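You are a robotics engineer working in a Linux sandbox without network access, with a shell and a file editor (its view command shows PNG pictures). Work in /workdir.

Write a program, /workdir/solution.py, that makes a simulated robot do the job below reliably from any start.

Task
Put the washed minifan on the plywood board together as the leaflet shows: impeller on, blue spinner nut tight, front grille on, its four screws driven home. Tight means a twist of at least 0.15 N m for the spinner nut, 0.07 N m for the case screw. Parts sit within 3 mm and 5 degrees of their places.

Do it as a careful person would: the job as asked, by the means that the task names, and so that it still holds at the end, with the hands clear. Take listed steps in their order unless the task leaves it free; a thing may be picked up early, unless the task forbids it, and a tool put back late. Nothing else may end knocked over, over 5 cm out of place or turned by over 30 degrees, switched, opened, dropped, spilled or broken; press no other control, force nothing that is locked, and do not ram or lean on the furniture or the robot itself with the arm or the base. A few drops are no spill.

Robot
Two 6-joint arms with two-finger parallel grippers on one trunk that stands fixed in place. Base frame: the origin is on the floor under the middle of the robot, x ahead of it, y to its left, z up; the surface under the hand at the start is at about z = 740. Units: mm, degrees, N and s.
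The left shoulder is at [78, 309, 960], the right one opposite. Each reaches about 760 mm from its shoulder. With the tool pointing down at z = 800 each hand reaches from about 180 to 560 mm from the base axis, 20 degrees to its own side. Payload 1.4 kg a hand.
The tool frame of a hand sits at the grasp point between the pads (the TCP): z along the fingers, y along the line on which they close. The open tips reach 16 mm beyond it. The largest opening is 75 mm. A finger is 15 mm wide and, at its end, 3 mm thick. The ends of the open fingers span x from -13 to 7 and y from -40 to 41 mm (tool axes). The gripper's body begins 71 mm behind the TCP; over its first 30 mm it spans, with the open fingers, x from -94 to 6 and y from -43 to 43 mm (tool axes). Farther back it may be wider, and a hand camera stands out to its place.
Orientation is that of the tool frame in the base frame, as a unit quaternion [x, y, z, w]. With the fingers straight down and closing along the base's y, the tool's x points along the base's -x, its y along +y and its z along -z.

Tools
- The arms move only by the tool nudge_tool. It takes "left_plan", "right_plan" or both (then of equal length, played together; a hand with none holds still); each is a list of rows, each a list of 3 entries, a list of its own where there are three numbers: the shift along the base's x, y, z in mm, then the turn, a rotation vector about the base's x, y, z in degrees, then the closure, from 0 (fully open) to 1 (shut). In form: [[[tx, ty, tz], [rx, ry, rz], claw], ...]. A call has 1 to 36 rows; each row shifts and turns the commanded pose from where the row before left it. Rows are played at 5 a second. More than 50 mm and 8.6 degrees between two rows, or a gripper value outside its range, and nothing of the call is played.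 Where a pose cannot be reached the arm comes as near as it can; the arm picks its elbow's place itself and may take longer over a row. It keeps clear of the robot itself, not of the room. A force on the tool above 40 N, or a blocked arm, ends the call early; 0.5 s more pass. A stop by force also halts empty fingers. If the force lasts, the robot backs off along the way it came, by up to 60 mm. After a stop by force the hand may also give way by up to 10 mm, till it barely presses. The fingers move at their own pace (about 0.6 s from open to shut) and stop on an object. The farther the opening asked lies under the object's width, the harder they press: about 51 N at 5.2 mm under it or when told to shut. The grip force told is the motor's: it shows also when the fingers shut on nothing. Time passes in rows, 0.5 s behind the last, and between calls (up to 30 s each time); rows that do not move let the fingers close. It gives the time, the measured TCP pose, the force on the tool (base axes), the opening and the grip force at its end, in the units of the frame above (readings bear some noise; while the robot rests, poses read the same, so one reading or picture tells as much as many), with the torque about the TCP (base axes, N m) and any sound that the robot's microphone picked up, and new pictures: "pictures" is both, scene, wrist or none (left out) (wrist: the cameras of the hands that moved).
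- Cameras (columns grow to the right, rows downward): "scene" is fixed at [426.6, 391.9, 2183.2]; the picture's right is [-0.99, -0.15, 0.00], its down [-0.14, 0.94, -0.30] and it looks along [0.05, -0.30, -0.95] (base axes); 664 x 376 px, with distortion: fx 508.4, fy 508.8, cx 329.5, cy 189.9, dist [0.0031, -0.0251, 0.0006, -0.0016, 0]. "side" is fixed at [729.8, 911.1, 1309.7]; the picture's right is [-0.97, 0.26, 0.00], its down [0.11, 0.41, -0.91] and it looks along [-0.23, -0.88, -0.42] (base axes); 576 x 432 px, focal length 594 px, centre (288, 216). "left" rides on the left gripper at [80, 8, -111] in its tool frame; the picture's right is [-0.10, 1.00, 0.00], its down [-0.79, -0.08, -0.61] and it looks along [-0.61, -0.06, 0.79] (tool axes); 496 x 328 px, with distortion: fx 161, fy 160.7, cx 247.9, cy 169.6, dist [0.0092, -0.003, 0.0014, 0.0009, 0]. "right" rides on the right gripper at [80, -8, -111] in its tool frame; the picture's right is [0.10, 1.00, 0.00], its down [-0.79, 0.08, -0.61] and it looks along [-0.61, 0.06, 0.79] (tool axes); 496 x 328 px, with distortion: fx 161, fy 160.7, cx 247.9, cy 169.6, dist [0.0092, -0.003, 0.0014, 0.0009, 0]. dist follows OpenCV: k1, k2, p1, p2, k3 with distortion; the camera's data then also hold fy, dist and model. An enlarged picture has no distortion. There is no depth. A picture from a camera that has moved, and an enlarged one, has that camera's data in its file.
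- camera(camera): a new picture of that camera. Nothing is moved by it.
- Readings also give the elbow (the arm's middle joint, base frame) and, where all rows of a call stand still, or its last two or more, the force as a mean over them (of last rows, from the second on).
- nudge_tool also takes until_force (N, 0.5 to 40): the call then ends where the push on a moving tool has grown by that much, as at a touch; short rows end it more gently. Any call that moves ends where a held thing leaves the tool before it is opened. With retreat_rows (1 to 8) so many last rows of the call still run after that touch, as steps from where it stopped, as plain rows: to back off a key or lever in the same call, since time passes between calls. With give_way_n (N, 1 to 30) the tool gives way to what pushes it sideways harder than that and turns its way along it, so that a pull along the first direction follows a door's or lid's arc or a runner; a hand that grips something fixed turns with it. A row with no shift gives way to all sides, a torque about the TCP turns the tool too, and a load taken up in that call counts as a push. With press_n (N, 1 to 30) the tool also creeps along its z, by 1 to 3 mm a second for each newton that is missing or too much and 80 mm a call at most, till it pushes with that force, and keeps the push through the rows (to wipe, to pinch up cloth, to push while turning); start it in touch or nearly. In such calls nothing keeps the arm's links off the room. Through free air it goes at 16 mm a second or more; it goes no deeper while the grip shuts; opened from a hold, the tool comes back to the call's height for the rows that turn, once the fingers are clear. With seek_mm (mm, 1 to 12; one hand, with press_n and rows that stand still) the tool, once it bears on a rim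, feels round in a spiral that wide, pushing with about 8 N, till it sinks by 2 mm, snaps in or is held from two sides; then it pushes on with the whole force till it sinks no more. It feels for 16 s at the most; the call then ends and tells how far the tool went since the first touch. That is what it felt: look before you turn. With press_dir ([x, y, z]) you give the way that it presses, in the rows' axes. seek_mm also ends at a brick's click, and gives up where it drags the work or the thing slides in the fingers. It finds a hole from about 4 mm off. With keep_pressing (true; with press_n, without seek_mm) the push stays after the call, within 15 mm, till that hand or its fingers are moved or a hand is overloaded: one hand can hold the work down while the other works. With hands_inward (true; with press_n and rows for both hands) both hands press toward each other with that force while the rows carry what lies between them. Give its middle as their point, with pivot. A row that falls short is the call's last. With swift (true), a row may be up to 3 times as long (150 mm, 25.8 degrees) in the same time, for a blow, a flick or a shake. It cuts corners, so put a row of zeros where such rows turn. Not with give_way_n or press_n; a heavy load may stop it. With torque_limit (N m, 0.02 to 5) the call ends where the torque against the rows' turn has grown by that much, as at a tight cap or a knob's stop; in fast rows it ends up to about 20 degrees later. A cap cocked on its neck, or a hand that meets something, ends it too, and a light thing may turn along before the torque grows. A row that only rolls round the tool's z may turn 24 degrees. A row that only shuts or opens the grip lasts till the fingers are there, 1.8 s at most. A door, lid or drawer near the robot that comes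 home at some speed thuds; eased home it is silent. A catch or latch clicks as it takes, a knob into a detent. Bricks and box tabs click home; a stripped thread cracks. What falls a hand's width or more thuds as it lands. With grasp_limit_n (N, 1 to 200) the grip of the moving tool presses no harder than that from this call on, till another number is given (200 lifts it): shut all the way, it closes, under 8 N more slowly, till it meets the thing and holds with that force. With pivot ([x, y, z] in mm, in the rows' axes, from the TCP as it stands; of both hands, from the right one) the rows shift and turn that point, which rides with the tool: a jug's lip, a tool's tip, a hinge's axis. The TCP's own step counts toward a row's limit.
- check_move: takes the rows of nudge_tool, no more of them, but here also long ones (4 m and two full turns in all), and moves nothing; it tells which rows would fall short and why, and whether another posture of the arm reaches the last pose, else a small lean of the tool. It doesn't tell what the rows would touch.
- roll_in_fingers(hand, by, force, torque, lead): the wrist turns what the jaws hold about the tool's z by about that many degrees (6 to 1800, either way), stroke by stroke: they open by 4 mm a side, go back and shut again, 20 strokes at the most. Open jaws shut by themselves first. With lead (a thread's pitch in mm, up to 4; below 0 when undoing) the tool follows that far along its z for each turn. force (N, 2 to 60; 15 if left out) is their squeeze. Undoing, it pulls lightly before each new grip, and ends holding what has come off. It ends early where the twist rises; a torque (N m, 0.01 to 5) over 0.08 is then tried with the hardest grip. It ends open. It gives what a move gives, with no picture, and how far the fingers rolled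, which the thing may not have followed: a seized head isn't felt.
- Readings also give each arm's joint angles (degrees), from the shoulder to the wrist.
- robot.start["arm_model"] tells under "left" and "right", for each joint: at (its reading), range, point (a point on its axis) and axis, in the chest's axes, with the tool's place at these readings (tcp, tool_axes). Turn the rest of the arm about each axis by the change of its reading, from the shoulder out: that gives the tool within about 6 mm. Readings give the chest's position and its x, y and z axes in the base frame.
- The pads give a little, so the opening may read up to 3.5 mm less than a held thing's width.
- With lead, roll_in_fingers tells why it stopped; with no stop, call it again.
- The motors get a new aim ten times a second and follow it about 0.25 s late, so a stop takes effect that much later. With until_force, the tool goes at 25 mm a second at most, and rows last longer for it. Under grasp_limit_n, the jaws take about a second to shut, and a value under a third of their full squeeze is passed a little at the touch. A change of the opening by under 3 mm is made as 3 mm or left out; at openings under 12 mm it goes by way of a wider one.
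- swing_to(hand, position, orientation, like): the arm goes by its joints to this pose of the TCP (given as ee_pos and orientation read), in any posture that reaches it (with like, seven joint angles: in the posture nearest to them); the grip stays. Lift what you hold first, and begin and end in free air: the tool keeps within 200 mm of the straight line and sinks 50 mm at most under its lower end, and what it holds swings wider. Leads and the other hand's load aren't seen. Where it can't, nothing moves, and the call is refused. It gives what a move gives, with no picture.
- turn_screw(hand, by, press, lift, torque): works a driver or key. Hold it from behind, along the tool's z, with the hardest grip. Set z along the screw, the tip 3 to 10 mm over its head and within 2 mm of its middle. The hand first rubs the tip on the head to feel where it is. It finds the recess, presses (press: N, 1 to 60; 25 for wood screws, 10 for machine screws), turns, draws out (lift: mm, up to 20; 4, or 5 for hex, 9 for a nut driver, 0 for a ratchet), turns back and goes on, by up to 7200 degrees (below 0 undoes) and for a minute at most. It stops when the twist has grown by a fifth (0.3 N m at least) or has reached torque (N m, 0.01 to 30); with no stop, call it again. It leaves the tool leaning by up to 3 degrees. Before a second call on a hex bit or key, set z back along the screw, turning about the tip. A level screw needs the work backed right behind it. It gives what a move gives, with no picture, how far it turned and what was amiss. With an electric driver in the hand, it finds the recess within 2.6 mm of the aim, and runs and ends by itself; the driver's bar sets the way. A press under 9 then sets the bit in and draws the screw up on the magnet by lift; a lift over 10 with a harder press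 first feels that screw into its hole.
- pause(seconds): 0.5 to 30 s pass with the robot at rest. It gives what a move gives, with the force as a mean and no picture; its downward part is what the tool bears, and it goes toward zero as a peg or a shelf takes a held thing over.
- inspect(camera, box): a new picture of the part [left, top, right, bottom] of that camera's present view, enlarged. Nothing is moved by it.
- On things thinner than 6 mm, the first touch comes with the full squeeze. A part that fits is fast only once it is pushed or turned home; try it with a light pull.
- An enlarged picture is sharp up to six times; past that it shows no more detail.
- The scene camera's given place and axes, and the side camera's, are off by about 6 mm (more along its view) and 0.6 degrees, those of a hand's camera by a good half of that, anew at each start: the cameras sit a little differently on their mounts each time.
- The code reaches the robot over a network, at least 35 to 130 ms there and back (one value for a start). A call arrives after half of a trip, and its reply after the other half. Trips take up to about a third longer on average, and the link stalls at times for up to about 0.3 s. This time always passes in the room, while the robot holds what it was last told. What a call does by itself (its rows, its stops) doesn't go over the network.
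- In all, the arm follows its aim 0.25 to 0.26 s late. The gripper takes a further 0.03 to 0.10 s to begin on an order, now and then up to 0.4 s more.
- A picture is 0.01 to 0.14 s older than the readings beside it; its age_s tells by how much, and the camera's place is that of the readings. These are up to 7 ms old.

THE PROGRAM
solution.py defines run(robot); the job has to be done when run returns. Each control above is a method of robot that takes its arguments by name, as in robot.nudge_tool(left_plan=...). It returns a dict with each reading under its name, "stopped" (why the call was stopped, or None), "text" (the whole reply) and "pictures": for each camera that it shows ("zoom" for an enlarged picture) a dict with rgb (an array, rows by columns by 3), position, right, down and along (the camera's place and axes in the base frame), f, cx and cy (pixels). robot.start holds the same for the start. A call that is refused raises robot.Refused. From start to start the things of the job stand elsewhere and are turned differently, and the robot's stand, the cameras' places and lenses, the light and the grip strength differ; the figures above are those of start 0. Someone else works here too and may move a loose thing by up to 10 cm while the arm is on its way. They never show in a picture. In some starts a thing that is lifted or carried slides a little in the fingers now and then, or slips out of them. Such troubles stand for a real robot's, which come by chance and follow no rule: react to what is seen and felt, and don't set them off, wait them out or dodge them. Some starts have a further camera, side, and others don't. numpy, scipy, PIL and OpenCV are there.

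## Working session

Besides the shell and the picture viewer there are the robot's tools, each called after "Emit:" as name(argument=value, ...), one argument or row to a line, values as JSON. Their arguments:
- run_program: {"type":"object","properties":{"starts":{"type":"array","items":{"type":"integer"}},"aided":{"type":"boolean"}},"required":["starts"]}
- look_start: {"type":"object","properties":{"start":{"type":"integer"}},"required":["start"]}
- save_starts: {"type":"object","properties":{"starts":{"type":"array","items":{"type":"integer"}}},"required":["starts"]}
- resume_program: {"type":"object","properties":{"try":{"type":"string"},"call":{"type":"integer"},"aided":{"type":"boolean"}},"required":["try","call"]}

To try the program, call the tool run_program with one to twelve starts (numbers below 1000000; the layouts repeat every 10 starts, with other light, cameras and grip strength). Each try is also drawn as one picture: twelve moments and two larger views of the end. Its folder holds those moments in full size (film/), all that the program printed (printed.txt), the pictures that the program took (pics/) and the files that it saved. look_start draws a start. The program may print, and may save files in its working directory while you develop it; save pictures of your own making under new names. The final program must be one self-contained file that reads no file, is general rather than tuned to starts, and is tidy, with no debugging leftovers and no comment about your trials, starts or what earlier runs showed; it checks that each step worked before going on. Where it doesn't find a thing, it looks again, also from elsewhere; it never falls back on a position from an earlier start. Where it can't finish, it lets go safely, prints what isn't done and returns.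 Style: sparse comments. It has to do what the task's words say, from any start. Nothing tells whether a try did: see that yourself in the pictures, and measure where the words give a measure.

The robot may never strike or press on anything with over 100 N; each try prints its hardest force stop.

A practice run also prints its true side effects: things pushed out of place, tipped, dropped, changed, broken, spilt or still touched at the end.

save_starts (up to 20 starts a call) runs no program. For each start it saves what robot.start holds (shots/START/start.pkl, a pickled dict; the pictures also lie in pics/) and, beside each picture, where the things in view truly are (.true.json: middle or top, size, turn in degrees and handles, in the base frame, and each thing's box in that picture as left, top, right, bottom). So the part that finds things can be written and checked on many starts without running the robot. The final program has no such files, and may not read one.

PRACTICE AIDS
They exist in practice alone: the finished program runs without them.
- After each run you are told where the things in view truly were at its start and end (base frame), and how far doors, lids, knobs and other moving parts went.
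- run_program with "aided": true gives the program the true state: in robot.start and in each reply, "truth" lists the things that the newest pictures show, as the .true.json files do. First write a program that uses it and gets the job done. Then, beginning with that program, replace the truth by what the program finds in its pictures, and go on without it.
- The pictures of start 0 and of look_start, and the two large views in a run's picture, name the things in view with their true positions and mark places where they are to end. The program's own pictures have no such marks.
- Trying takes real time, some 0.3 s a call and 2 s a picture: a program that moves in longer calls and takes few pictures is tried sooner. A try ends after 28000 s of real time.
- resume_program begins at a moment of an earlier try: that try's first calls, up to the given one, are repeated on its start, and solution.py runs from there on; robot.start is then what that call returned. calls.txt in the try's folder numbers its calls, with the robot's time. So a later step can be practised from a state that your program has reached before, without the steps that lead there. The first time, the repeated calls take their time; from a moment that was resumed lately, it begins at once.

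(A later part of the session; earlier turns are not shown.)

Emit:
run_program(
  starts=[103,110,111,112,113,114,115,116,117,118,119,120],
  aided=true,
)

```text
start 103: the program ran to its end; ended at 657 s after 553 calls; force stops 0; side effects: none; picture: runs/051_start103/film.png
truly, at the start (base frame, mm): fan impeller middle [656.0, -107.0, 769.0], turned -95.0 degrees; front grille middle [625.0, 358.0, 773.0], turned -95.0 degrees; spinner nut middle [477.0, 247.0, 763.0], turned -95.0 degrees; case screw middle [460.0, -53.0, 773.0], turned -95.0 degrees; case screw middle [506.0, -102.0, 773.0], turned -95.0 degrees; case screw middle [456.0, -97.0, 773.0], turned -95.0 degrees; cross screwdriver middle [570.0, -214.0, 769.0], turned -5.0 degrees
truly, at the end (base frame, mm): fan impeller middle [603.0, 106.0, 815.0], turned -56.0 degrees; front grille middle [603.0, 106.0, 854.0], turned -95.0 degrees; spinner nut middle [480.0, 245.0, 763.0], turned -95.0 degrees; case screw middle [686.0, 175.0, 846.0], turned -77.0 degrees; case screw middle [534.0, 188.0, 846.0], turned -63.0 degrees; case screw middle [672.0, 23.0, 846.0], turned -140.0 degrees; case screw middle [521.0, 37.0, 846.0], turned -87.0 degrees; perfume box middle [566.0, -517.0, 758.0], turned -98.0 degrees; soap box middle [555.0, -636.0, 754.0], turned -91.0 degrees; cross screwdriver middle [577.0, -218.0, 769.0], turned -4.0 degrees; hair oil box middle [651.0, -525.0, 757.0], turned -93.0 degrees; night cream box middle [639.0, -644.0, 760.0], turned -88.0 degrees
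screws in t372
hole [76.1 76.1  0. ]
mended t613

start 110: the program ran to its end; ended at 315 s after 214 calls; force stops 0; side effects: none; picture: runs/051_start110/film.png
truly, at the start (base frame, mm): fan impeller middle [490.0, -245.0, 769.0], turned -139.0 degrees; front grille middle [790.0, 112.0, 773.0], turned -139.0 degrees; spinner nut middle [606.0, 134.0, 763.0], turned -139.0 degrees; case screw middle [418.0, -108.0, 773.0], turned -139.0 degrees; case screw middle [386.0, -70.0, 773.0], turned -139.0 degrees; case screw middle [384.0, -138.0, 773.0], turned -139.0 degrees; case screw middle [352.0, -100.0, 773.0], turned -139.0 degrees; cross screwdriver middle [353.0, -263.0, 769.0], turned -49.0 degrees; motor cage middle [606.0, -58.0, 797.0], turned -139.0 degrees; perfume box middle [140.0, -479.0, 758.0], turned -142.0 degrees; fan board middle [600.0, -51.0, 780.0], turned -139.0 degrees
truly, at the end (base frame, mm): fan impeller middle [613.0, -60.0, 815.0], turned -111.0 degrees; front grille middle [735.0, 46.0, 816.0], turned -138.0 degrees; spinner nut middle [609.0, 126.0, 763.0], turned -136.0 degrees; case screw middle [435.0, -130.0, 773.0], turned -135.0 degrees; case screw middle [400.0, -94.0, 773.0], turned -136.0 degrees; case screw middle [403.0, -162.0, 773.0], turned -135.0 degrees; case screw middle [368.0, -126.0, 773.0], turned -135.0 degrees; hair oil box middle [196.0, -543.0, 757.0], turned -137.0 degrees; cross screwdriver middle [382.0, -290.0, 769.0], turned -45.0 degrees; serum box middle [251.0, -608.0, 755.0], turned -136.0 degrees; perfume box middle [140.0, -479.0, 758.0], turned -142.0 degrees; mascara box middle [307.0, -672.0, 751.0], turned -134.0 degrees; night cream box middle [105.0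, -621.0, 760.0], turned -132.0 degrees; powder box middle [160.0, -686.0, 751.0], turned -145.0 degrees; soap box middle [49.0, -557.0, 754.0], turned -135.0 degrees; lipstick box middle [215.0, -750.0, 752.0], turned -143.0 degrees
failed put_grille the grille was not found

start 111: the program ran to its end; ended at 1043 s after 1189 calls; force stops 0; side effects: none; picture: runs/051_start111/film.png
truly, at the start (base frame, mm): fan impeller middle [491.0, -222.0, 769.0], turned -138.0 degrees; front grille middle [784.0, 140.0, 773.0], turned -138.0 degrees; spinner nut middle [580.0, 155.0, 763.0], turned 47.0 degrees; case screw middle [384.0, -49.0, 773.0], turned -138.0 degrees; case screw middle [384.0, -117.0, 773.0], turned -138.0 degrees; case screw middle [350.0, -79.0, 773.0], turned -138.0 degrees; cross screwdriver middle [355.0, -242.0, 769.0], turned -48.0 degrees; motor cage middle [603.0, -33.0, 797.0], turned -138.0 degrees; fan board middle [598.0, -26.0, 780.0], turned -138.0 degrees
truly, at the end (base frame, mm): fan impeller middle [603.0, -21.0, 815.0], turned -116.0 degrees; front grille middle [603.0, -20.0, 854.0], turned -139.0 degrees; spinner nut middle [589.0, 161.0, 763.0], turned 46.0 degrees; case screw middle [1301.0, 57.0, 743.0], turned -156.0 degrees; case screw middle [610.0, 87.0, 846.0], turned -121.0 degrees; case screw middle [596.0, -128.0, 846.0], turned -151.0 degrees; case screw middle [710.0, -28.0, 846.0], turned -171.0 degrees; hair oil box middle [203.0, -526.0, 757.0], turned -136.0 degrees; serum box middle [260.0, -589.0, 755.0], turned -135.0 degrees; perfume box middle [146.0, -462.0, 758.0], turned -141.0 degrees; cross screwdriver middle [360.0, -236.0, 769.0], turned -48.0 degrees;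 mascara box middle [316.0, -652.0, 751.0], turned -133.0 degrees; powder box middle [170.0, -669.0, 751.0], turned -144.0 degrees; lipstick box middle [227.0, -732.0, 752.0], turned -142.0 degrees
failed put_screws 1 of the screws could not be stood in the holes

start 112: the program ran to its end; ended at 651 s after 617 calls; force stops 0; side effects: none; picture: runs/051_start112/film.png
truly, at the start (base frame, mm): fan impeller middle [661.0, -109.0, 769.0], turned -76.0 degrees; front grille middle [480.0, 321.0, 773.0], turned -76.0 degrees; spinner nut middle [377.0, 149.0, 763.0], turned -9.0 degrees; case screw middle [507.0, -110.0, 773.0], turned -76.0 degrees; case screw middle [458.0, -122.0, 773.0], turned -76.0 degrees; case screw middle [517.0, -154.0, 773.0], turned -76.0 degrees; case screw middle [469.0, -166.0, 773.0], turned -76.0 degrees; motor cage middle [547.0, 80.0, 797.0], turned -76.0 degrees; fan board middle [539.0, 78.0, 780.0], turned -76.0 degrees; cross screwdriver middle [615.0, -238.0, 769.0], turned 14.0 degrees
truly, at the end (base frame, mm): fan impeller middle [547.0, 76.0, 815.0], turned -51.0 degrees; front grille middle [547.0, 76.0, 854.0], turned -77.0 degrees; spinner nut middle [387.0, 151.0, 763.0], turned -10.0 degrees; case screw middle [603.0, 168.0, 846.0], turned -55.0 degrees; case screw middle [491.0, -15.0, 846.0], turned 50.0 degrees; case screw middle [639.0, 20.0, 846.0], turned -65.0 degrees; case screw middle [455.0, 133.0, 846.0], turned -54.0 degrees; cross screwdriver middle [625.0, -237.0, 769.0], turned 15.0 degrees
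screws in t332
hole [-76.1 -76.1   0. ]
mended t614

start 113: the program ran to its end; ended at 653 s after 582 calls; force stops 0; side effects: none; picture: runs/051_start113/film.png
truly, at the start (base frame, mm): fan impeller middle [656.0, -107.0, 769.0], turned -95.0 degrees; front grille middle [625.0, 358.0, 773.0], turned -95.0 degrees; spinner nut middle [477.0, 247.0, 763.0], turned -95.0 degrees; perfume box middle [566.0, -517.0, 758.0], turned -98.0 degrees; soap box middle [555.0, -636.0, 754.0], turned -91.0 degrees; cross screwdriver middle [570.0, -214.0, 769.0], turned -5.0 degrees
truly, at the end (base frame, mm): fan impeller middle [613.0, 118.0, 815.0], turned -62.0 degrees; front grille middle [613.0, 118.0, 854.0], turned -95.0 degrees; spinner nut middle [490.0, 256.0, 763.0], turned -95.0 degrees; case screw middle [696.0, 188.0, 846.0], turned -80.0 degrees; case screw middle [544.0, 200.0, 846.0], turned -71.0 degrees; case screw middle [683.0, 36.0, 846.0], turned 121.0 degrees; case screw middle [532.0, 49.0, 846.0], turned -76.0 degrees; perfume box middle [566.0, -517.0, 758.0], turned -98.0 degrees; soap box middle [555.0, -636.0, 754.0], turned -91.0 degrees; hair oil box middle [651.0, -525.0, 757.0], turned -93.0 degrees; cross screwdriver middle [590.0, -205.0, 769.0], turned -3.0 degrees
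screws in t372
hole [76.1 76.1  0. ]
mended t609

start 114: the program crashed; ended at 1647 s after 1732 calls; force stops 2, the hardest at 40 N; side effects: wf screw2 is still touched; picture: runs/051_start114/film.png
truly, at the start (base frame, mm): fan impeller middle [525.0, -180.0, 769.0], turned -135.0 degrees; front grille middle [796.0, 199.0, 773.0], turned -135.0 degrees; spinner nut middle [618.0, 223.0, 763.0], turned -77.0 degrees; case screw middle [407.0, -14.0, 773.0], turned -135.0 degrees; case screw middle [411.0, -82.0, 773.0], turned -135.0 degrees; case screw middle [376.0, -46.0, 773.0], turned -135.0 degrees; hair oil box middle [255.0, -501.0, 757.0], turned -133.0 degrees; perfume box middle [195.0, -441.0, 758.0], turned -138.0 degrees; serum box middle [316.0, -560.0, 755.0], turned -132.0 degrees; night cream box middle [171.0, -586.0, 760.0], turned -128.0 degrees; soap box middle [111.0, -526.0, 754.0], turned -131.0 degrees; powder box middle [231.0, -646.0, 751.0], turned -141.0 degrees; mascara box middle [376.0, -620.0, 751.0], turned -130.0 degrees; lipstick box middle [291.0, -706.0, 752.0], turned -139.0 degrees; cross screwdriver middle [390.0, -209.0, 769.0], turned -45.0 degrees; brown carton left wall middle [69.0, -724.0, 749.0], turned to 2.0 degrees (shut 90.0, open 0.0)
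truly, at the end (base frame, mm): fan impeller middle [486.0, -29.0, 820.0], turned -114.0 degrees; front grille middle [485.0, -30.0, 859.0], turned -136.0 degrees; spinner nut middle [474.0, 170.0, 763.0], turned -72.0 degrees; case screw middle [487.0, -133.0, 866.0], turned -8.0 degrees; motor cage middle [491.0, -35.0, 802.0], turned -136.0 degrees; fan board middle [490.0, -32.0, 780.0], turned -129.0 degrees; cross screwdriver middle [285.0, -284.0, 769.0], turned -39.0 degrees; fan leaflet middle [812.0, -194.0, 873.0], turned -139.0 degrees; perfume box middle [195.0, -441.0, 758.0], turned -138.0 degrees; hair oil box middle [255.0, -501.0, 757.0], turned -133.0 degrees
truly, parts that move: brown carton left wall turns from 90 (shut) to 0 (open) degrees: 2 at the start, 2 to 2 on the way, 2 at the end
screws in t344
hole [-76.1 -76.1   0. ]
failed a fallen screw could not be picked up
refused time
Traceback (most recent call last):
  File "solution.py", line 2178, in run
    empty(left); left.park(); empty(right); attempt(return_board, right); right.park()
                 ~~~~~~~~~^^
  File "solution.py", line 822, in park
    self.travel(self.raised(pose((self.base + 300 * rot(Z * yaw)[:, 0]) * (X + Y), leaning(yaw, 10)), height))
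    ~~~~~~~~~~~^^^^^^^^^^^^^^^^^^^^^^^^^^^^^^^^^^^^^^^^^^^^^^^^^^^^^^^^^^^^^^^^^^^^^^^^^^^^^^^^^^^^^^^^^^^^^^^
  File "solution.py", line 2137, in _dtravel
    if s.robot.last.get('time', 0) > LIMIT[0]: LIMIT[0] += 200; raise s.robot.Refused('time')
                                                                ^^^^^^^^^^^^^^^^^^^^^^^^^^^^^
Refused: time

start 115: the program ran to its end; ended at 498 s after 400 calls; force stops 0; side effects: none; picture: runs/051_start115/film.png
truly, at the start (base frame, mm): fan impeller middle [497.0, -250.0, 769.0], turned -139.0 degrees; front grille middle [771.0, 85.0, 773.0], turned -140.0 degrees; spinner nut middle [611.0, 130.0, 763.0], turned -139.0 degrees; case screw middle [425.0, -114.0, 773.0], turned -139.0 degrees; case screw middle [392.0, -76.0, 773.0], turned -139.0 degrees; case screw middle [391.0, -143.0, 773.0], turned -139.0 degrees; cross screwdriver middle [361.0, -268.0, 769.0], turned -49.0 degrees; motor cage middle [612.0, -62.0, 797.0], turned -139.0 degrees; perfume box middle [149.0, -485.0, 758.0], turned -142.0 degrees; fan board middle [607.0, -56.0, 780.0], turned -139.0 degrees; hair oil box middle [204.0, -549.0, 757.0], turned -137.0 degrees
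truly, at the end (base frame, mm): fan impeller middle [605.0, -50.0, 815.0], turned -116.0 degrees; front grille middle [606.0, -50.0, 854.0], turned -140.0 degrees; spinner nut middle [615.0, 135.0, 763.0], turned -140.0 degrees; case screw middle [713.0, -60.0, 846.0], turned -148.0 degrees; case screw middle [615.0, 57.0, 846.0], turned -136.0 degrees; case screw middle [597.0, -158.0, 846.0], turned -147.0 degrees; case screw middle [498.0, -41.0, 846.0], turned 170.0 degrees; hair oil box middle [204.0, -549.0, 757.0], turned -137.0 degrees; perfume box middle [149.0, -485.0, 758.0], turned -142.0 degrees; serum box middle [260.0, -613.0, 755.0], turned -136.0 degrees; cross screwdriver middle [361.0, -261.0, 769.0], turned -50.0 degrees; mascara box middle [316.0, -678.0, 751.0], turned -134.0 degrees; night cream box middle [114.0, -628.0, 760.0], turned -132.0 degrees; powder box middle [169.0, -692.0, 751.0], turned -145.0 degrees; lipstick box middle [225.0, -756.0, 752.0], turned -143.0 degrees
screws in t422
hole [ 76.1 -76.1   0. ]
mended t461

start 116: the program ran to its end; ended at 630 s after 592 calls; force stops 0; side effects: none; picture: runs/051_start116/film.png
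truly, at the start (base frame, mm): fan impeller middle [627.0, -197.0, 769.0], turned -105.0 degrees; front grille middle [671.0, 267.0, 773.0], turned -105.0 degrees; spinner nut middle [507.0, 181.0, 763.0], turned -105.0 degrees; perfume box middle [472.0, -587.0, 758.0], turned -108.0 degrees; soap box middle [442.0, -703.0, 754.0], turned -101.0 degrees; cross screwdriver middle [525.0, -289.0, 769.0], turned -15.0 degrees; hair oil box middle [554.0, -609.0, 757.0], turned -103.0 degrees; night cream box middle [524.0, -725.0, 760.0], turned -98.0 degrees
truly, at the end (base frame, mm): fan impeller middle [612.0, 34.0, 815.0], turned -69.0 degrees; front grille middle [613.0, 35.0, 854.0], turned -103.0 degrees; spinner nut middle [512.0, 189.0, 763.0], turned -104.0 degrees; case screw middle [521.0, -22.0, 846.0], turned -132.0 degrees; case screw middle [669.0, -57.0, 846.0], turned -114.0 degrees; case screw middle [556.0, 126.0, 846.0], turned -74.0 degrees; case screw middle [704.0, 91.0, 846.0], turned -91.0 degrees; perfume box middle [472.0, -587.0, 758.0], turned -108.0 degrees; cross screwdriver middle [541.0, -282.0, 769.0], turned -12.0 degrees; hair oil box middle [554.0, -609.0, 757.0], turned -103.0 degrees; soap box middle [442.0, -703.0, 754.0], turned -101.0 degrees; night cream box middle [524.0, -725.0, 760.0], turned -98.0 degrees; serum box middle [637.0, -631.0, 755.0], turned -102.0 degrees
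screws in t341
hole [-76.1  76.1   0. ]
mended t592

start 117: the program ran to its end; ended at 1121 s after 1254 calls; force stops 0; side effects: none; picture: runs/051_start117/film.png
truly, at the start (base frame, mm): fan impeller middle [614.0, -230.0, 769.0], turned -101.0 degrees; front grille middle [630.0, 236.0, 773.0], turned -101.0 degrees; spinner nut middle [465.0, 151.0, 763.0], turned -26.0 degrees; case screw middle [474.0, -167.0, 773.0], turned -101.0 degrees; case screw middle [425.0, -157.0, 773.0], turned -101.0 degrees; case screw middle [465.0, -211.0, 773.0], turned -101.0 degrees; case screw middle [416.0, -201.0, 773.0], turned -101.0 degrees; cross screwdriver middle [518.0, -328.0, 769.0], turned -11.0 degrees; motor cage middle [590.0, -11.0, 797.0], turned -101.0 degrees; fan board middle [581.0, -10.0, 780.0], turned -101.0 degrees
truly, at the end (base frame, mm): fan impeller middle [593.0, -3.0, 815.0], turned -72.0 degrees; front grille middle [593.0, -3.0, 854.0], turned -102.0 degrees; spinner nut middle [484.0, 162.0, 763.0], turned -28.0 degrees; case screw middle [684.0, 56.0, 846.0], turned -86.0 degrees; case screw middle [535.0, 87.0, 846.0], turned -79.0 degrees; case screw middle [652.0, -93.0, 846.0], turned -97.0 degrees; case screw middle [95.0, -148.0, 49.0], turned 176.0 degrees; cross screwdriver middle [527.0, -320.0, 769.0], turned -11.0 degrees; perfume box middle [484.0, -630.0, 758.0], turned -104.0 degrees; hair oil box middle [567.0, -646.0, 757.0], turned -99.0 degrees; soap box middle [460.0, -747.0, 754.0], turned -97.0 degrees
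screws in t359
hole [ 76.1 -76.1   0. ]
failed a fallen screw could not be picked up
failed a fallen screw could not be picked up
failed a fallen screw could not be picked up
failed a fallen screw could not be picked up
failed a fallen screw could not be picked up
failed a fallen screw could not be picked up

start 118: the program ran to its end; ended at 429 s after 350 calls; force stops 0; side effects: none; picture: runs/051_start118/film.png
truly, at the start (base frame, mm): fan impeller middle [494.0, -202.0, 769.0], turned -137.0 degrees; front grille middle [806.0, 162.0, 773.0], turned -61.0 degrees; spinner nut middle [596.0, 181.0, 763.0], turned -137.0 degrees; case screw middle [418.0, -68.0, 773.0], turned -137.0 degrees; case screw middle [384.0, -32.0, 773.0], turned -137.0 degrees; case screw middle [385.0, -99.0, 773.0], turned -137.0 degrees; case screw middle [351.0, -62.0, 773.0], turned -137.0 degrees; hair oil box middle [212.0, -511.0, 757.0], turned -135.0 degrees; perfume box middle [155.0, -449.0, 758.0], turned -140.0 degrees; serum box middle [270.0, -573.0, 755.0], turned -134.0 degrees; night cream box middle [124.0, -593.0, 760.0], turned -130.0 degrees; mascara box middle [328.0, -636.0, 751.0], turned -132.0 degrees; powder box middle [182.0, -655.0, 751.0], turned -143.0 degrees; lipstick box middle [240.0, -717.0, 752.0], turned -141.0 degrees; cross screwdriver middle [359.0, -225.0, 769.0], turned -47.0 degrees; brown carton left wall middle [17.0, -726.0, 749.0], turned to 2.0 degrees (shut 90.0, open 0.0)
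truly, at the end (base frame, mm): fan impeller middle [591.0, -3.0, 815.0], turned -116.0 degrees; front grille middle [592.0, -3.0, 854.0], turned -48.0 degrees; spinner nut middle [595.0, 182.0, 763.0], turned -138.0 degrees; case screw middle [699.0, -9.0, 846.0], turned -104.0 degrees; case screw middle [597.0, 104.0, 846.0], turned -137.0 degrees; case screw middle [586.0, -110.0, 846.0], turned -151.0 degrees; case screw middle [484.0, 3.0, 846.0], turned -162.0 degrees; hair oil box middle [212.0, -511.0, 757.0], turned -135.0 degrees; serum box middle [270.0, -573.0, 755.0], turned -134.0 degrees; perfume box middle [155.0, -449.0, 758.0], turned -140.0 degrees; mascara box middle [328.0, -636.0, 751.0], turned -132.0 degrees; cross screwdriver middle [352.0, -222.0, 769.0], turned -47.0 degrees; night cream box middle [124.0, -593.0, 760.0], turned -130.0 degrees; powder box middle [182.0, -655.0, 751.0], turned -143.0 degrees; lipstick box middle [240.0, -717.0, 752.0], turned -141.0 degrees
truly, parts that move: brown carton left wall turns from 90 (shut) to 0 (open) degrees: 2 at the start, 2 to 2 on the way, 2 at the end
screws in t366
hole [-76.1  76.1   0. ]
no retake
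mended t393

start 119: the program ran to its end; ended at 558 s after 494 calls; force stops 0; side effects: none; picture: runs/051_start119/film.png
truly, at the start (base frame, mm): fan impeller middle [668.0, -205.0, 769.0], turned -99.0 degrees; front grille middle [664.0, 261.0, 773.0], turned -99.0 degrees; spinner nut middle [510.0, 159.0, 763.0], turned -99.0 degrees; case screw middle [525.0, -147.0, 773.0], turned -99.0 degrees; case screw middle [475.0, -139.0, 773.0], turned -99.0 degrees; case screw middle [518.0, -192.0, 773.0], turned -99.0 degrees; case screw middle [468.0, -184.0, 773.0], turned -99.0 degrees; perfume box middle [554.0, -609.0, 758.0], turned -102.0 degrees; cross screwdriver middle [576.0, -307.0, 769.0], turned -9.0 degrees
truly, at the end (base frame, mm): fan impeller middle [634.0, 8.0, 815.0], turned -69.0 degrees; front grille middle [634.0, 8.0, 854.0], turned -101.0 degrees; spinner nut middle [528.0, 159.0, 763.0], turned -101.0 degrees; case screw middle [723.0, 68.0, 846.0], turned -83.0 degrees; case screw middle [574.0, 97.0, 846.0], turned -72.0 degrees; case screw middle [695.0, -81.0, 846.0], turned -51.0 degrees; case screw middle [546.0, -52.0, 846.0], turned -83.0 degrees; cross screwdriver middle [577.0, -311.0, 769.0], turned -10.0 degrees; perfume box middle [554.0, -609.0, 758.0], turned -102.0 degrees; soap box middle [535.0, -728.0, 754.0], turned -95.0 degrees; hair oil box middle [638.0, -622.0, 757.0], turned -97.0 degrees
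screws in t354
hole [76.1 76.1  0. ]
mended t510

start 120: the program ran to its end; ended at 1196 s after 1213 calls; force stops 4, the hardest at 52 N; side effects: none; picture: runs/051_start120/film.png
truly, at the start (base frame, mm): fan impeller middle [490.0, -245.0, 769.0], turned -139.0 degrees; front grille middle [790.0, 112.0, 773.0], turned -139.0 degrees; spinner nut middle [606.0, 134.0, 763.0], turned -139.0 degrees; case screw middle [418.0, -108.0, 773.0], turned -139.0 degrees; case screw middle [386.0, -70.0, 773.0], turned -139.0 degrees; case screw middle [384.0, -138.0, 773.0], turned -139.0 degrees; case screw middle [352.0, -100.0, 773.0], turned -139.0 degrees; cross screwdriver middle [353.0, -263.0, 769.0], turned -49.0 degrees; motor cage middle [606.0, -58.0, 797.0], turned -139.0 degrees; perfume box middle [140.0, -479.0, 758.0], turned -142.0 degrees; fan board middle [600.0, -51.0, 780.0], turned -139.0 degrees; hair oil box middle [196.0, -543.0, 757.0], turned -137.0 degrees
truly, at the end (base frame, mm): fan impeller middle [602.0, -50.0, 815.0], turned -116.0 degrees; front grille middle [603.0, -50.0, 854.0], turned -140.0 degrees; spinner nut middle [640.0, 157.0, 763.0], turned -135.0 degrees; case screw middle [710.0, -60.0, 846.0], turned -146.0 degrees; case screw middle [612.0, 57.0, 846.0], turned -141.0 degrees; case screw middle [593.0, -157.0, 846.0], turned -158.0 degrees; case screw middle [495.0, -41.0, 846.0], turned 71.0 degrees; hair oil box middle [196.0, -543.0, 757.0], turned -137.0 degrees; perfume box middle [140.0, -479.0, 758.0], turned -142.0 degrees; serum box middle [251.0, -608.0, 755.0], turned -136.0 degrees; cross screwdriver middle [353.0, -259.0, 769.0], turned -50.0 degrees; mascara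 box middle [307.0, -672.0, 751.0], turned -134.0 degrees; night cream box middle [105.0, -621.0, 760.0], turned -132.0 degrees; soap box middle [49.0, -557.0, 754.0], turned -135.0 degrees; powder box middle [160.0, -686.0, 751.0], turned -145.0 degrees; lipstick box middle [215.0, -750.0, 752.0], turned -143.0 degrees
refused time
```

```bash
cd /workdir; cat src/*.py > solution.py; python3 dev/t107.py 051 2>&1 | tail -20 | cut -c1-200; for n in 103 111 112 113 114 115 116 117 118 119 120; do echo "== $n: $(grep -E '^>> (seize .*screw |feel_in|stand_screw|DROPPED|move_screw|find_heads|take_fallen)' runs/051_start$n/log.txt | awk '{ if ($2=="seize") printf "take=%s ", substr($5,1,1); else if ($2=="feel_in") printf "f "; else if ($2=="stand_screw") printf "STAND=%s@%s; ", substr($4,1,1),$3; else if ($2=="move_screw") printf "mv=%s ", substr($4,1,1); else if ($2=="find_heads") printf "H "; else if ($2=="DROPPED") printf "DROP "}' | sed 's/\(take=F \)\{3,\}/take=FFF /g' | cut -c1-600)"; done
```

```text
lean>32 20 pick h 13.24+-1.12 ahead 0.06+-2.00 | hover h 13.21+-1.28 | diff h -0.02+-1.61 ahead 0.73+-1.18
0 10 0 feel 0 0 land z nan pick h nan
10 11 1 feel 0 0 land z -0.79 pick h 12.1
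11 11.5 0 feel 0 0 land z nan pick h nan
11.5 12 3 feel 1 0 land z -0.62 pick h 13.1
12 12.5 4 feel 1 0 land z -0.72 pick h 13.4
12.5 13 9 feel 1 1 land z -0.49 pick h 13.8
13 14 19 feel 3 0 land z -0.49 pick h 13.5
14 20 17 feel 4 0 land z -0.62 pick h 14.0
('051_start103', 't268') lean 27 pick 13.4 -3.1 hover 14.5 -3.4 z 1.0 n 1
('051_start103', 't549') lean 45 pick 12.2 2.8 hover 15.1 3.5 z -0.6 n 0
('051_start111', 't271') lean 27 pick 13.8 -3.4 hover 14.9 -1.3 z -0.7 n 0
('051_start114', 't185') lean 40 pick 15.1 -0.7 hover 14.9 -0.2 z 1.0 n 1
('051_start114', 't231') lean 32 pick 14.7 -1.8 hover 15.5 -1.5 z -1.2 n 0
('051_start114', 't270') lean 26 pick 15.5 -3.0 hover 15.8 -2.8 z -0.7 n 0
('051_start114', 't310') lean 25 pick 15.0 -3.6 hover 14.4 -3.3 z -0.4 n 0
('051_start115', 't344') lean 26 pick 16.6 -3.8 hover 15.8 -2.4 z -0.8 n 0
('051_start115', 't384') lean 26 pick 15.2 -2.8 hover 15.4 -5.6 z -0.8 n 0
('051_start116', 't226') lean 27 pick 13.9 -2.5 hover 14.9 -2.0 z -1.4 n 0
('051_start120', 't1121') lean 40 pick 11.1 2.8 hover 14.6 3.9 z 0.7 n 1
== 103: take=T STAND=T@t218; take=T STAND=T@t255; take=T f STAND=T@t301; take=FFF take=T STAND=T@t361; H take=T DROP H take=T mv=T take=T mv=T take=T STAND=T@t601; H 
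== 111: take=T STAND=T@t214; take=T STAND=T@t256; take=T STAND=T@t296; take=T STAND=T@t334; H take=FFF H take=T STAND=T@t467; H take=FFF H take=FFF H take=FFF H take=FFF H 
== 112: take=T STAND=T@t212; take=T STAND=T@t251; take=T STAND=T@t286; take=T STAND=T@t321; H take=T DROP H take=T mv=T H take=T STAND=T@t463; H take=T mv=T take=T STAND=T@t603; H 
== 113: take=T f STAND=T@t238; take=T f STAND=T@t287; take=T STAND=T@t323; take=T STAND=T@t361; H take=T DROP H take=F mv=F take=T mv=T take=T f STAND=T@t597; H 
== 114: take=T f STAND=T@t215; take=T STAND=T@t258; take=T STAND=T@t297; take=T STAND=T@t333; H take=T DROP H take=T mv=T H take=T STAND=F@t510; H H take=T STAND=F@t619; H H take=T STAND=F@t725; H H take=T STAND=F@t828; H H H take=T f STAND=T@t951; take=F mv=F take=F take=T mv=T take=FFF mv=F take=F mv=F H take=F mv=F take=F mv=F take=T mv=T take=T mv=T take=F mv=F take=F take=T 
== 115: take=T f f STAND=T@t282; take=T STAND=T@t328; take=T STAND=T@t371; take=T STAND=T@t411; H take=T DROP H 
== 116: take=T STAND=T@t214; take=T STAND=T@t254; take=T STAND=T@t293; take=T STAND=T@t330; H take=T DROP H take=T mv=T H take=T STAND=T@t482; H take=T STAND=T@t579; H 
== 117: take=T STAND=T@t221; take=T STAND=T@t264; take=T STAND=T@t303; take=T STAND=T@t346; H take=T DROP H H H H H H 
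== 118: take=T f STAND=T@t228; take=T STAND=T@t272; take=T STAND=T@t312; take=T STAND=T@t354; H take=F H 
== 119: take=T STAND=T@t220; take=T f STAND=T@t269; take=T STAND=T@t306; take=T STAND=T@t343; H take=T DROP H take=T mv=T take=T STAND=T@t499; H 
== 120: take=T STAND=T@t230; take=T STAND=T@t266; take=T STAND=T@t310; take=FFF mv=F take=F mv=F take=F mv=F H take=FFF mv=F take=F mv=F take=F mv=F take=F mv=F H take=FFF mv=F take=F mv=F take=F mv=F H take=FFF mv=F take=F mv=F take=T mv=T take=F take=T f 
```

```bash
cd /workdir; grep -nE '^>>' runs/051_start110/log.txt | sed 's/array//g' | cut -c1-260 | head -40
```

```text
23:>> calibrate t26 right [-0.01  0.24  0.11 -1.18  0.6  -5.85  0.67 -0.51  1.15] [603.42 -49.28 840.98] [('motor cag', [([606.0, -58.0, 797.0], -139.0, 0)])]
48:>> slide_board t68 [ 82.68 -41.34   0.  ] [521.22 -70.9  841.02] -136.33178493488958 [('motor cag', [([526.0, -79.0, 797.0], -137.0, 0)])]
64:>> slide_board t97 [23.  0.  0.] [510.43 -78.67 841.03] -134.99502743015128 [('motor cag', [([516.0, -86.0, 797.0], -135.0, 0)])]
65:>> draw_board t2 call 61
69:>> search t104 impeller [ 416.61 -283.04  774.25] on board [210.82  78.22 -66.81] 32.5157797278858 [('fan impel', [([416.0, -281.0, 769.0], -135.0, 0)])]
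80:>> seize t116 impeller True 30.4 [ 7.28 -0.13 33.2 ]
83:>> in_hand impeller True [ 7.29 -0.1  33.08] [-0.27  0.01 -0.96]
88:>> set_on t126 impeller True [  0.14  -0.25 -11.6 ] tilt 0.21821683550917886
96:>> on_shaft t136 impeller True [-0.45 -0.78  2.57  0.02 -0.29  0.  ] [('fan impel', [([511.0, -80.0, 815.0], -112.0, 0)]), ('motor cag', [([516.0, -86.0, 797.0], -135.0, 0)])]
98:>> put_impeller t142 call 93
108:>> calibrate t160 left [-0.1   0.33  0.46 -1.18  1.7  -0.02 -1.11  0.39  2.39] [514.96 -82.05 840.96] [('motor cag', [([516.0, -86.0, 797.0], -135.0, 0)])]
120:>> search t166 grille [696.19  96.45 774.64] on board [-254.57   -0.59  -65.54] -123.30785123948218 [('front gri', [([692.0, 95.0, 773.0], -136.0, 0)])]
136:>> seize t185 grille True 41.0 [20.15  0.14 28.9 ]
138:>> in_hand grille False [20.15  0.14 28.9 ] [-0.74 -0.01 -0.67]
139:>> set_on t190 grille False [-123.01   13.2    48.92] tilt 0.43524599830529
143:>> lay t194 grille
202:>> search FAILED the grille was not found
203:>> put_grille FAILED the grille was not found
227:>> slide_board t283 [-80.13  54.08  -0.  ] [631.53 -50.72 840.95] -136.14999470684526 [('motor cag', [([636.0, -59.0, 797.0], -136.0, 0)])]
245:>> slide_board t309 [27.48 -8.28 -0.  ] [613.3  -58.58 840.97] -135.2678178981536 [('motor cag', [([619.0, -66.0, 797.0], -135.0, 0)])]
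246:>> return_board t309 call 213
```

```bash
cd /workdir; sed -n 120,150p runs/051_start110/log.txt | sed 's/array//g; s/  */ /g' | cut -c1-250
```

```text
>> search t166 grille [696.19 96.45 774.64] on board [-254.57 -0.59 -65.54] -123.30785123948218 [('front gri', [([692.0, 95.0, 773.0], -136.0, 0)])]
#113 travel t171.6 l at [-253.67 -9.98 -8.66] err [0.14 3.88 1.04] [-0.05 -0.12 0.42] F [-3.2 0.8 -0.3] M [0.02, 0.04, 0.01] gap 66.1 0.0 
 f045_grille score 0.78 n 264 off [ 0.61 1.84 1.21 -0.07 -0.14 0.11] 0.1s
#115 seize t173.1 l at [-254.21 -10.24 -21.15] err [1.17 2.72 2.35] [-0.05 -0.12 0.42] F [ 4.9 -1.9 -0.1] M [-0.01, 0.04, 0.01] gap 66.1 0.0 
#116 lower t174.6 l at [-253.89 -10.52 -35.73] err [0.72 2.66 1.76] [-0.05 -0.12 0.42] F [-2.8 0.8 0.7] M [0.01, -0.01, 0.02] gap 66.1 0.1 
#117 lower t175.6 l at [-253.6 -10.26 -38.72] err [0.69 2.27 1.77] [ 0.06 -0.13 0.46] F [-3.3 0.5 0.5] M [-0.02, 0.03, 0.04] gap 66.1 0.1 
#118 lower t176.7 l at [-253.95 -10.21 -41.93] err [0.96 2.48 1.57] [-0.05 -0.12 0.42] F [ 0.5 -0.7 -0.1] M [0.05, 0.03, 0.02] gap 66.1 0.1 
#119 settle t177.5 l at [-251.5 -8.55 -42.84] err [ 0.36 -0.42 0.67] [-0.13 -0.15 -0. ] F [0.9 0.7 1. ] M [0.02, 0.02, 0.02] gap 66.1 0.1 
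 f046_grille score 0.65 n 248 off [-3.42 -1.31 0.17 0.12 0.09 -0.23] 0.1s
#121 settle t178.6 l at [-248.6 -7.49 -45.02] err [ 0.56 0.11 -1.66] [-0.12 -0.38 -0.09] F [-1.7 -0.2 1.5] M [0.01, 0.01, -0.05] gap 66.1 0.1 
#122 settle t179.4 l at [-248.47 -8.7 -42.56] err [-0.44 0.91 0.84] [ 0.15 0.31 -0.16] F [-3.2 0.5 0.2] M [0.0, -0.04, 0.0] gap 66.1 0.0 
#123 settle t180.3 l at [-247.19 -8.28 -44.05] err [-1.04 -0.29 -0.66] [ 0.13 0.21 -0.15] F [-6. 2.3 1.5] M [0.0, 0.03, -0.03] gap 66.1 0.0 
#124 settle t181.1 l at [-247.55 -7.93 -43.04] err [-0.54 -0.29 0.34] [0.02 0.12 0.06] F [-1.3 1.1 0.8] M [0.01, 0.0, -0.04] gap 66.1 0.1 
 f047_grille score 0.65 n 245 off [ 0.22 0.14 -0.16 0.08 -0.02 0.05] 0.1s
#126 seize t183.4 l at [-247.76 -8. -42.94] err [-0.44 -0.09 0.44] [0.02 0.12 0.06] F [-0.4 0.4 -0.5] M [-0.01, -0.08, 0.02] gap 41.0 34.3 
#127 seize t185.3 l at [-245.39 -11.58 -25.1 ] err [-4.14 0.92 -7.13] [0.31 1.2 0.03] F [-4.7 1.7 -0.7] M [0.0, -0.04, 0.01] gap 41.0 34.4 
>> seize t185 grille True 41.0 [20.15 0.14 28.9 ]
#128 travel t189.6 l at [-119.35 6.39 83.3 ] err [0. 0. 0.] [-0. -0. -0.] F [ 2.1 -1.7 0. ] M [-0.02, 0.02, 0.01] gap 0.0 39.0 stopped in row 12 (left hand): the held thing left the tool; the commanded pose is now the measured one stopped in row 12 (
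>> in_hand grille False [20.15 0.14 28.9 ] [-0.74 -0.01 -0.67]
>> set_on t190 grille False [-123.01 13.2 48.92] tilt 0.43524599830529
#129 release t190.5 l at [-119.28 5.73 81.7 ] err [-0.51 0.41 -0.6 ] [0.01 0.04 0.02] F [ 2.6 -1. -0.1] M [0.04, 0.0, -0.01] gap 0.0 40.1 
#130 release t191.7 l at [-119.57 7.04 83.79] err [ 0.59 -0.29 1.5 ] [0.01 0.04 0.02] F [ 1.8 -0.4 1.2] M [-0.02, -0.03, -0.02] gap 66.1 0.1 
#131 release t193.7 l at [-119.66 7.96 130.9 ] err [ 0.81 -0.51 2.11] [-0.08 -0.14 -0.16] F [-3.2 1.2 -1.2] M [-0.03, -0.02, -0.01] gap 66.1 0.0 
>> lay t194 grille
#133 travel t196.6 l at [ 16.3 -65.88 130.8 ] err [-1.79 -2.13 -2.04] [0.26 0.1 0.42] F [ 1.4 -0.3 0.1] M [-0.01, 0.0, 0.0] gap 74.9 0.1 
 f048_cage score 0.74 n 358 off [-0.32 0.14 -0.25 0.04 -0.19 -0.07] 0.5s
#136 travel t199.9 l at [-144.34 -134.04 135.89] err [2.06 2.74 1.85] [ 0.11 -0.2 -0.28] F [ 2.8 -1. 1.2] M [0.04, 0.01, 0.03] gap 74.9 0.2 
#139 travel t202.3 l at [-135.3 -35.12 65.48] err [ 2.71 -0.22 0.1 ] [-0.28 0.01 -0.14] F [-0.1 0.1 1.1] M [0.04, -0.01, 0.01] gap 74.9 0.1 
 f049_grille score 0.28 n 360 off [ 32.97 -17.72 1.17 0.4 0.74 7.99] 0.2s
 f050_grille score 0.24 n 359 off [ 12.32 -19.93 3.88 0.22 -0.11 8.19] 0.2s
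 f051_grille score 0.25 n 362 off [ 11.55 -22.92 1.3 0.36 -1.01 -7.67] 0.2s
```

View /workdir/runs/051_start110/film.png

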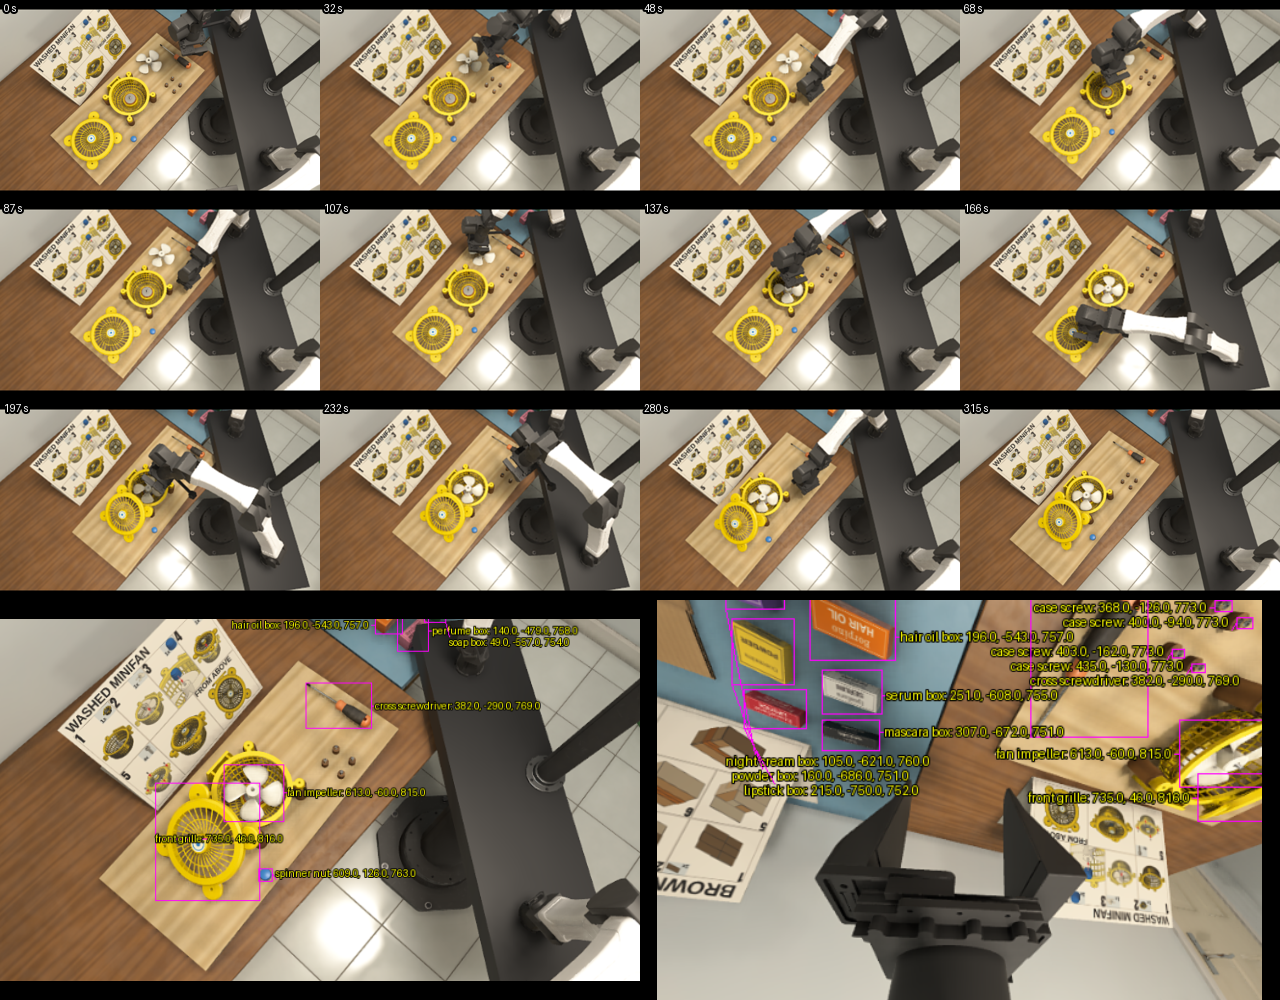

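```bash
cd /workdir; cat src/g_fan.py
```

```text
# ---------------------------------------------------------------- impeller, nut and grille

IMPELLER_SEAT, NUT_START, NUT_SEAT, NUT_PITCH, NUT_TWIST = -41, -5.5, -11, 1.0, 0.3


def pick(hand, part, swings=(0,), seen=None):
    """Takes the part from where it was seen or is found, so that it can be put on the fan."""
    for _ in range(4):
        seen = search(hand, part) if seen is None else seen
        grip = upright_grip(hand, part, seen, hand.board[:3, 3], swings)
        if grip is None:
            raise Failed(f"the {part.name} lies out of reach")
        if take(hand, part, seen, grip):
            return hand.load
        seen = None
    raise Failed(f"the {part.name} could not be picked up")


def on_shaft(hand, part, seat):
    """The part's pose on the shaft, or None, and whether it is down on its seat."""
    for aside in (0, 30, -30):
        seated = inspect_fan(hand, (230, 25, aside)) @ shift(z=seat)
        seen = look(hand, part, seated, spread(0.4, 0.4, 6, 0.5, 0.5, 0.1), 6)
        if seen is not None and norm(offset(seated, seen)[:3]) < 4:
            return seen, True
    return seen, False


def put_impeller(hand):
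    seen = None
    for _ in range(4):
        load, seen = pick(hand, IMPELLER, seen=seen), None
        if not load.set_on(25, 4, -6, -8):
            load.lay()
            continue
        hand.move(load.goal(IMPELLER_SEAT - 5), pace=(3, 2), rest=1)
        load.let_go()
        seen, seated = on_shaft(hand, IMPELLER, IMPELLER_SEAT)
        if seated:
            return hand.park()
    raise Failed("the impeller does not go onto its shaft")


def arc(step, start, end, pose_at):
    return [pose_at(a) for a in np.linspace(start, end, int(np.ceil(abs(end - start) / step)) + 1)[1:]]


def run_nut_down(load):
    """Turns the nut on by quarter turns. True once it is tight."""
    hand, top = load.hand, min(load.place()[2], NUT_START + 1)
    for stroke in range(45):
        z = top - min(stroke * NUT_PITCH / 4, NUT_START - NUT_SEAT + 1)
        turn = lambda end, **how: hand.move(*arc(7.6, load.swing(), end, lambda a: load.goal(z - 3, a)), **how)
        if (turn(-45, torque_limit=0.15) or hand.twist > 0.15) and load.draw_tight(turn, NUT_TWIST):
            return True
        hand.move(load.goal(z - 0.5, load.swing()), gap=38, rest=1)
        hand.move(*arc(15, load.swing(), 45, lambda a: load.goal(z - 0.5, a)), pace=(50, 20), swift=True)
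        hand.catch_up(0.4)
        hand.move(load.goal(z - 0.5, 45), gap=0, rest=1, grasp_limit_n=45)
        if not holds(hand, NUT):
            break
    return False


def put_nut(hand):
    calibrate(hand)
    for _ in range(4):
        load = pick(hand, NUT, (-45, 45))
        if not load.set_on(12, 4, -3.5, NUT_START, 45):
            load.lay()
            continue
        hand.load = None
        try:
            tight = run_nut_down(load)
        finally:
            load.let_go()
        seen, seated = on_shaft(hand, NUT, NUT_SEAT)
        if tight and seated:
            return
        if seen is not None:
            raise Failed("the spinner nut does not come tight on the impeller")
    raise Failed("the spinner nut does not go onto the shaft")


def on_cage(hand):
    """The grille's pose on the cage, or None, and whether it sits there with its ears over the bosses."""
    for aside in (0, 30, -30):
        turns = sorted(range(-42, 48, 6), key=abs) if look_from(hand, hand.board[:3, 3], 270, 25, aside) else ()
        looks = (look(hand, GRILLE, hand.board @ spin(a), spread(4, 2), 18, strict=True) for a in turns)
        seen = next((T for T in looks if T is not None), None)
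        if seen is not None and (abs(offset(hand.board, seen)) < (4, 4, 3.5, 1.5, 1.5, 1.5)).all():
            return seen, True
    return seen, False


def put_grille(hand, other):
    seen = None
    for _ in range(4):
        load, seen = pick(hand, GRILLE, seen=seen), None
        if not load.set_on(32, 10, 3, 0):
            load.lay(hand.homes[GRILLE.name])
            inspect_fan(hand)
            continue
        load.let_go()
        seen, seated = on_cage(hand)
        if seated:
            hand.fan = other.fan = grille
            return hand.park()
    raise Failed("the grille does not sit on the cage")
```

```bash
cd /workdir; f=runs/051_start111/log.txt; grep -nE '^>> (stand_screw|find_heads|set_in)' $f | sed 's/array//g; s/  */ /g' | cut -c1-330 | head -14
```

```text
177:>> set_in t206 True [-76.1 76.1] [-1.87 -0.13 -0.18] [-2.3 -0.7 0.2] [(([-0.73, -6.91, 7. ]), -141.0, 1)]
182:>> stand_screw t214 True []
233:>> set_in t249 True [-76.1 -76.1] [-1.78 -0.3 -1.36] [-1.2 0.7 0.8] [(([ 1.74, -6.92, 8. ]), -135.0, 4)]
238:>> stand_screw t256 True [([500.0, 42.0, 846.0], -115.0, 0)]
275:>> set_in t287 True [76.1 76.1] [-0.33 -0.98 -0.65] [-1.1 -1.1 2.7] [(([ 0.54, -8.73, 5. ]), -145.0, 0)]
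280:>> stand_screw t296 True [([507.0, -172.0, 846.0], -146.0, 0)]
323:>> set_in t326 True [ 76.1 -76.1] [ 0.56 0.1 -0.78] [ 0.1 -1.1 5.8] [(([-0.5 , -7.91, 5. ]), -166.0, 0)]
328:>> stand_screw t334 True [([396.0, -69.0, 846.0], -166.0, 0)]
359:>> find_heads t353 [(None, []), (([ 0.37, -0.09, 13.67]), [([507.0, -172.0, 846.0], -145.0, 0)]), (([ 0.16, -0.61, 13.13]), [([396.0, -69.0, 846.0], -166.0, 0)]), (([-0.41, -0.95, 13.74]), [([500.0, 42.0, 846.0], -115.0, 0)])]
438:>> find_heads t429 [(None, []), (([ 0.22, -0.11, 13.65]), [([507.0, -172.0, 846.0], -145.0, 0)]), (([-0. , -0.58, 12.93]), [([396.0, -69.0, 846.0], -166.0, 0)]), (([-0.4 , -0.99, 13.76]), [([500.0, 42.0, 846.0], -115.0, 0)])]
473:>> set_in t459 True [-76.1 76.1] [-0.07 -0.02 -0.75] [-0.3 -0.3 1.7] [(([-0.1 , -9.05, 5. ]), -162.0, 0)]
478:>> stand_screw t467 True [([610.0, -61.0, 846.0], -165.0, 0)]
509:>> find_heads t486 [(([-0.43, -0.09, 14.13]), [([610.0, -61.0, 846.0], -165.0, 0)]), (([-0.45, 0.23, 13.78]), [([506.0, -172.0, 846.0], -145.0, 0)]), (None, []), (([-0.74, -0.33, 13.84]), [([499.0, 42.0, 846.0], -115.0, 0)])]
670:>> find_heads t620 [(([-0.55, -0.19, 14.08]), [([610.0, -61.0, 846.0], -165.0, 0)]), (([-0.17, -0.01, 13.84]), [([506.0, -172.0, 846.0], -145.0, 0)]), (None, []), (([-0.56, -0.94, 13.87]), [([499.0, 42.0, 846.0], -115.0, 0)])]
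```

```bash
cd /workdir; f=runs/051_start120/log.txt; grep -nE '^>> (seize|stand_screw|move_screw|stray|take_fallen)|force|stopped' $f | sed 's/array//g; s/  */ /g' | cut -c1-200 | sed -n 3,36p
```

```text
152:>> seize t204 screw True 7.6 [13.47 0.08 28.03]
180:>> stand_screw t230 True [([615.0, -82.0, 846.0], -143.0, 0)]
190:>> seize t242 screw True 7.8 [10.26 0.11 29.1 ]
218:>> stand_screw t266 True [([510.0, 27.0, 846.0], -137.0, 0)]
229:>> seize t279 screw True 7.8 [ 9.29 0.1 28.53]
281:>> stand_screw t310 True [([505.0, -187.0, 846.0], -154.0, 0)]
291:#243 seize t322.1 r at [ 223.52 -125.83 -22.63] err [0. 0. 0.] [-0. 0. -0.] F [ 0.2 0.9 -1.1] M [0.02, -0.04, -0.02] gap 0.0 39.7 stopped in row 6 (right hand): the held thing left the tool; the c
293:>> seize t323 screw False 22.1 None
296:>> seize t327 screw False 22.1 None
299:>> seize t330 screw False 22.1 None
302:>> seize t333 screw False 22.1 None
305:>> seize t336 screw False 22.1 None
308:>> seize t340 screw False 22.1 None
311:>> seize t343 screw False 22.1 None
314:>> seize t347 screw False 22.1 None
332:>> stray_grips 0 35 [(165, 48, 23), (-180, 32, 20), (165, 32, 23), (-165, -15, 23)]
337:#290 lower t370.3 r at [ 196.1 -130.81 -54.08] err [0. 0. 0.] [ 0. -0. 0.] F [-1.3 -2.2 8.1] M [-0.02, -0.17, -0.07] gap 20.2 0.0 stopped in row 4 (right hand): the force on the tool passed its li
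338:>> seize t370 screw False 20.2 None
340:>> move_screw t373 False TRUE [(([ 178.55, -137.85, -85.37]), 80)]
341:>> take_fallen t373 False False [ 178.81 -139.87 -83.22] 0.1
359:>> stray_grips 1 32 [(-180, 32, 20), (15, -30, 23), (165, 32, 23), (165, -15, 23)]
364:#317 lower t394.2 r at [ 197. -129.92 -54.36] err [0. 0. 0.] [0. 0. 0.] F [-1.2 -2.5 12. ] M [-0.04, -0.17, -0.03] gap 19.6 0.1 stopped in row 4 (right hand): the force on the tool passed its limi
365:>> seize t394 screw False 19.6 None
367:>> move_screw t397 False TRUE [(([ 178.58, -137.95, -85.35]), 80)]
368:>> take_fallen t397 False False [ 179.65 -138.92 -83.2 ] 0.1
399:>> stray_grips 2 39 [(-180, -15, 20), (-150, -15, 26), (-165, 0, 23), (-120, -15, 31)]
405:>> seize t428 screw False 20.1 None
407:>> move_screw t430 False TRUE [(([ 177.75, -137.72, -86.25]), 80)]
408:>> take_fallen t430 False False [ 178.4 -140.38 -83.23] 0.1
497:>> seize t507 screw False 22.3 None
500:>> seize t511 screw False 22.3 None
503:>> seize t514 screw False 22.3 None
506:>> seize t517 screw False 22.3 None
509:>> seize t520 screw False 22.3 None
```

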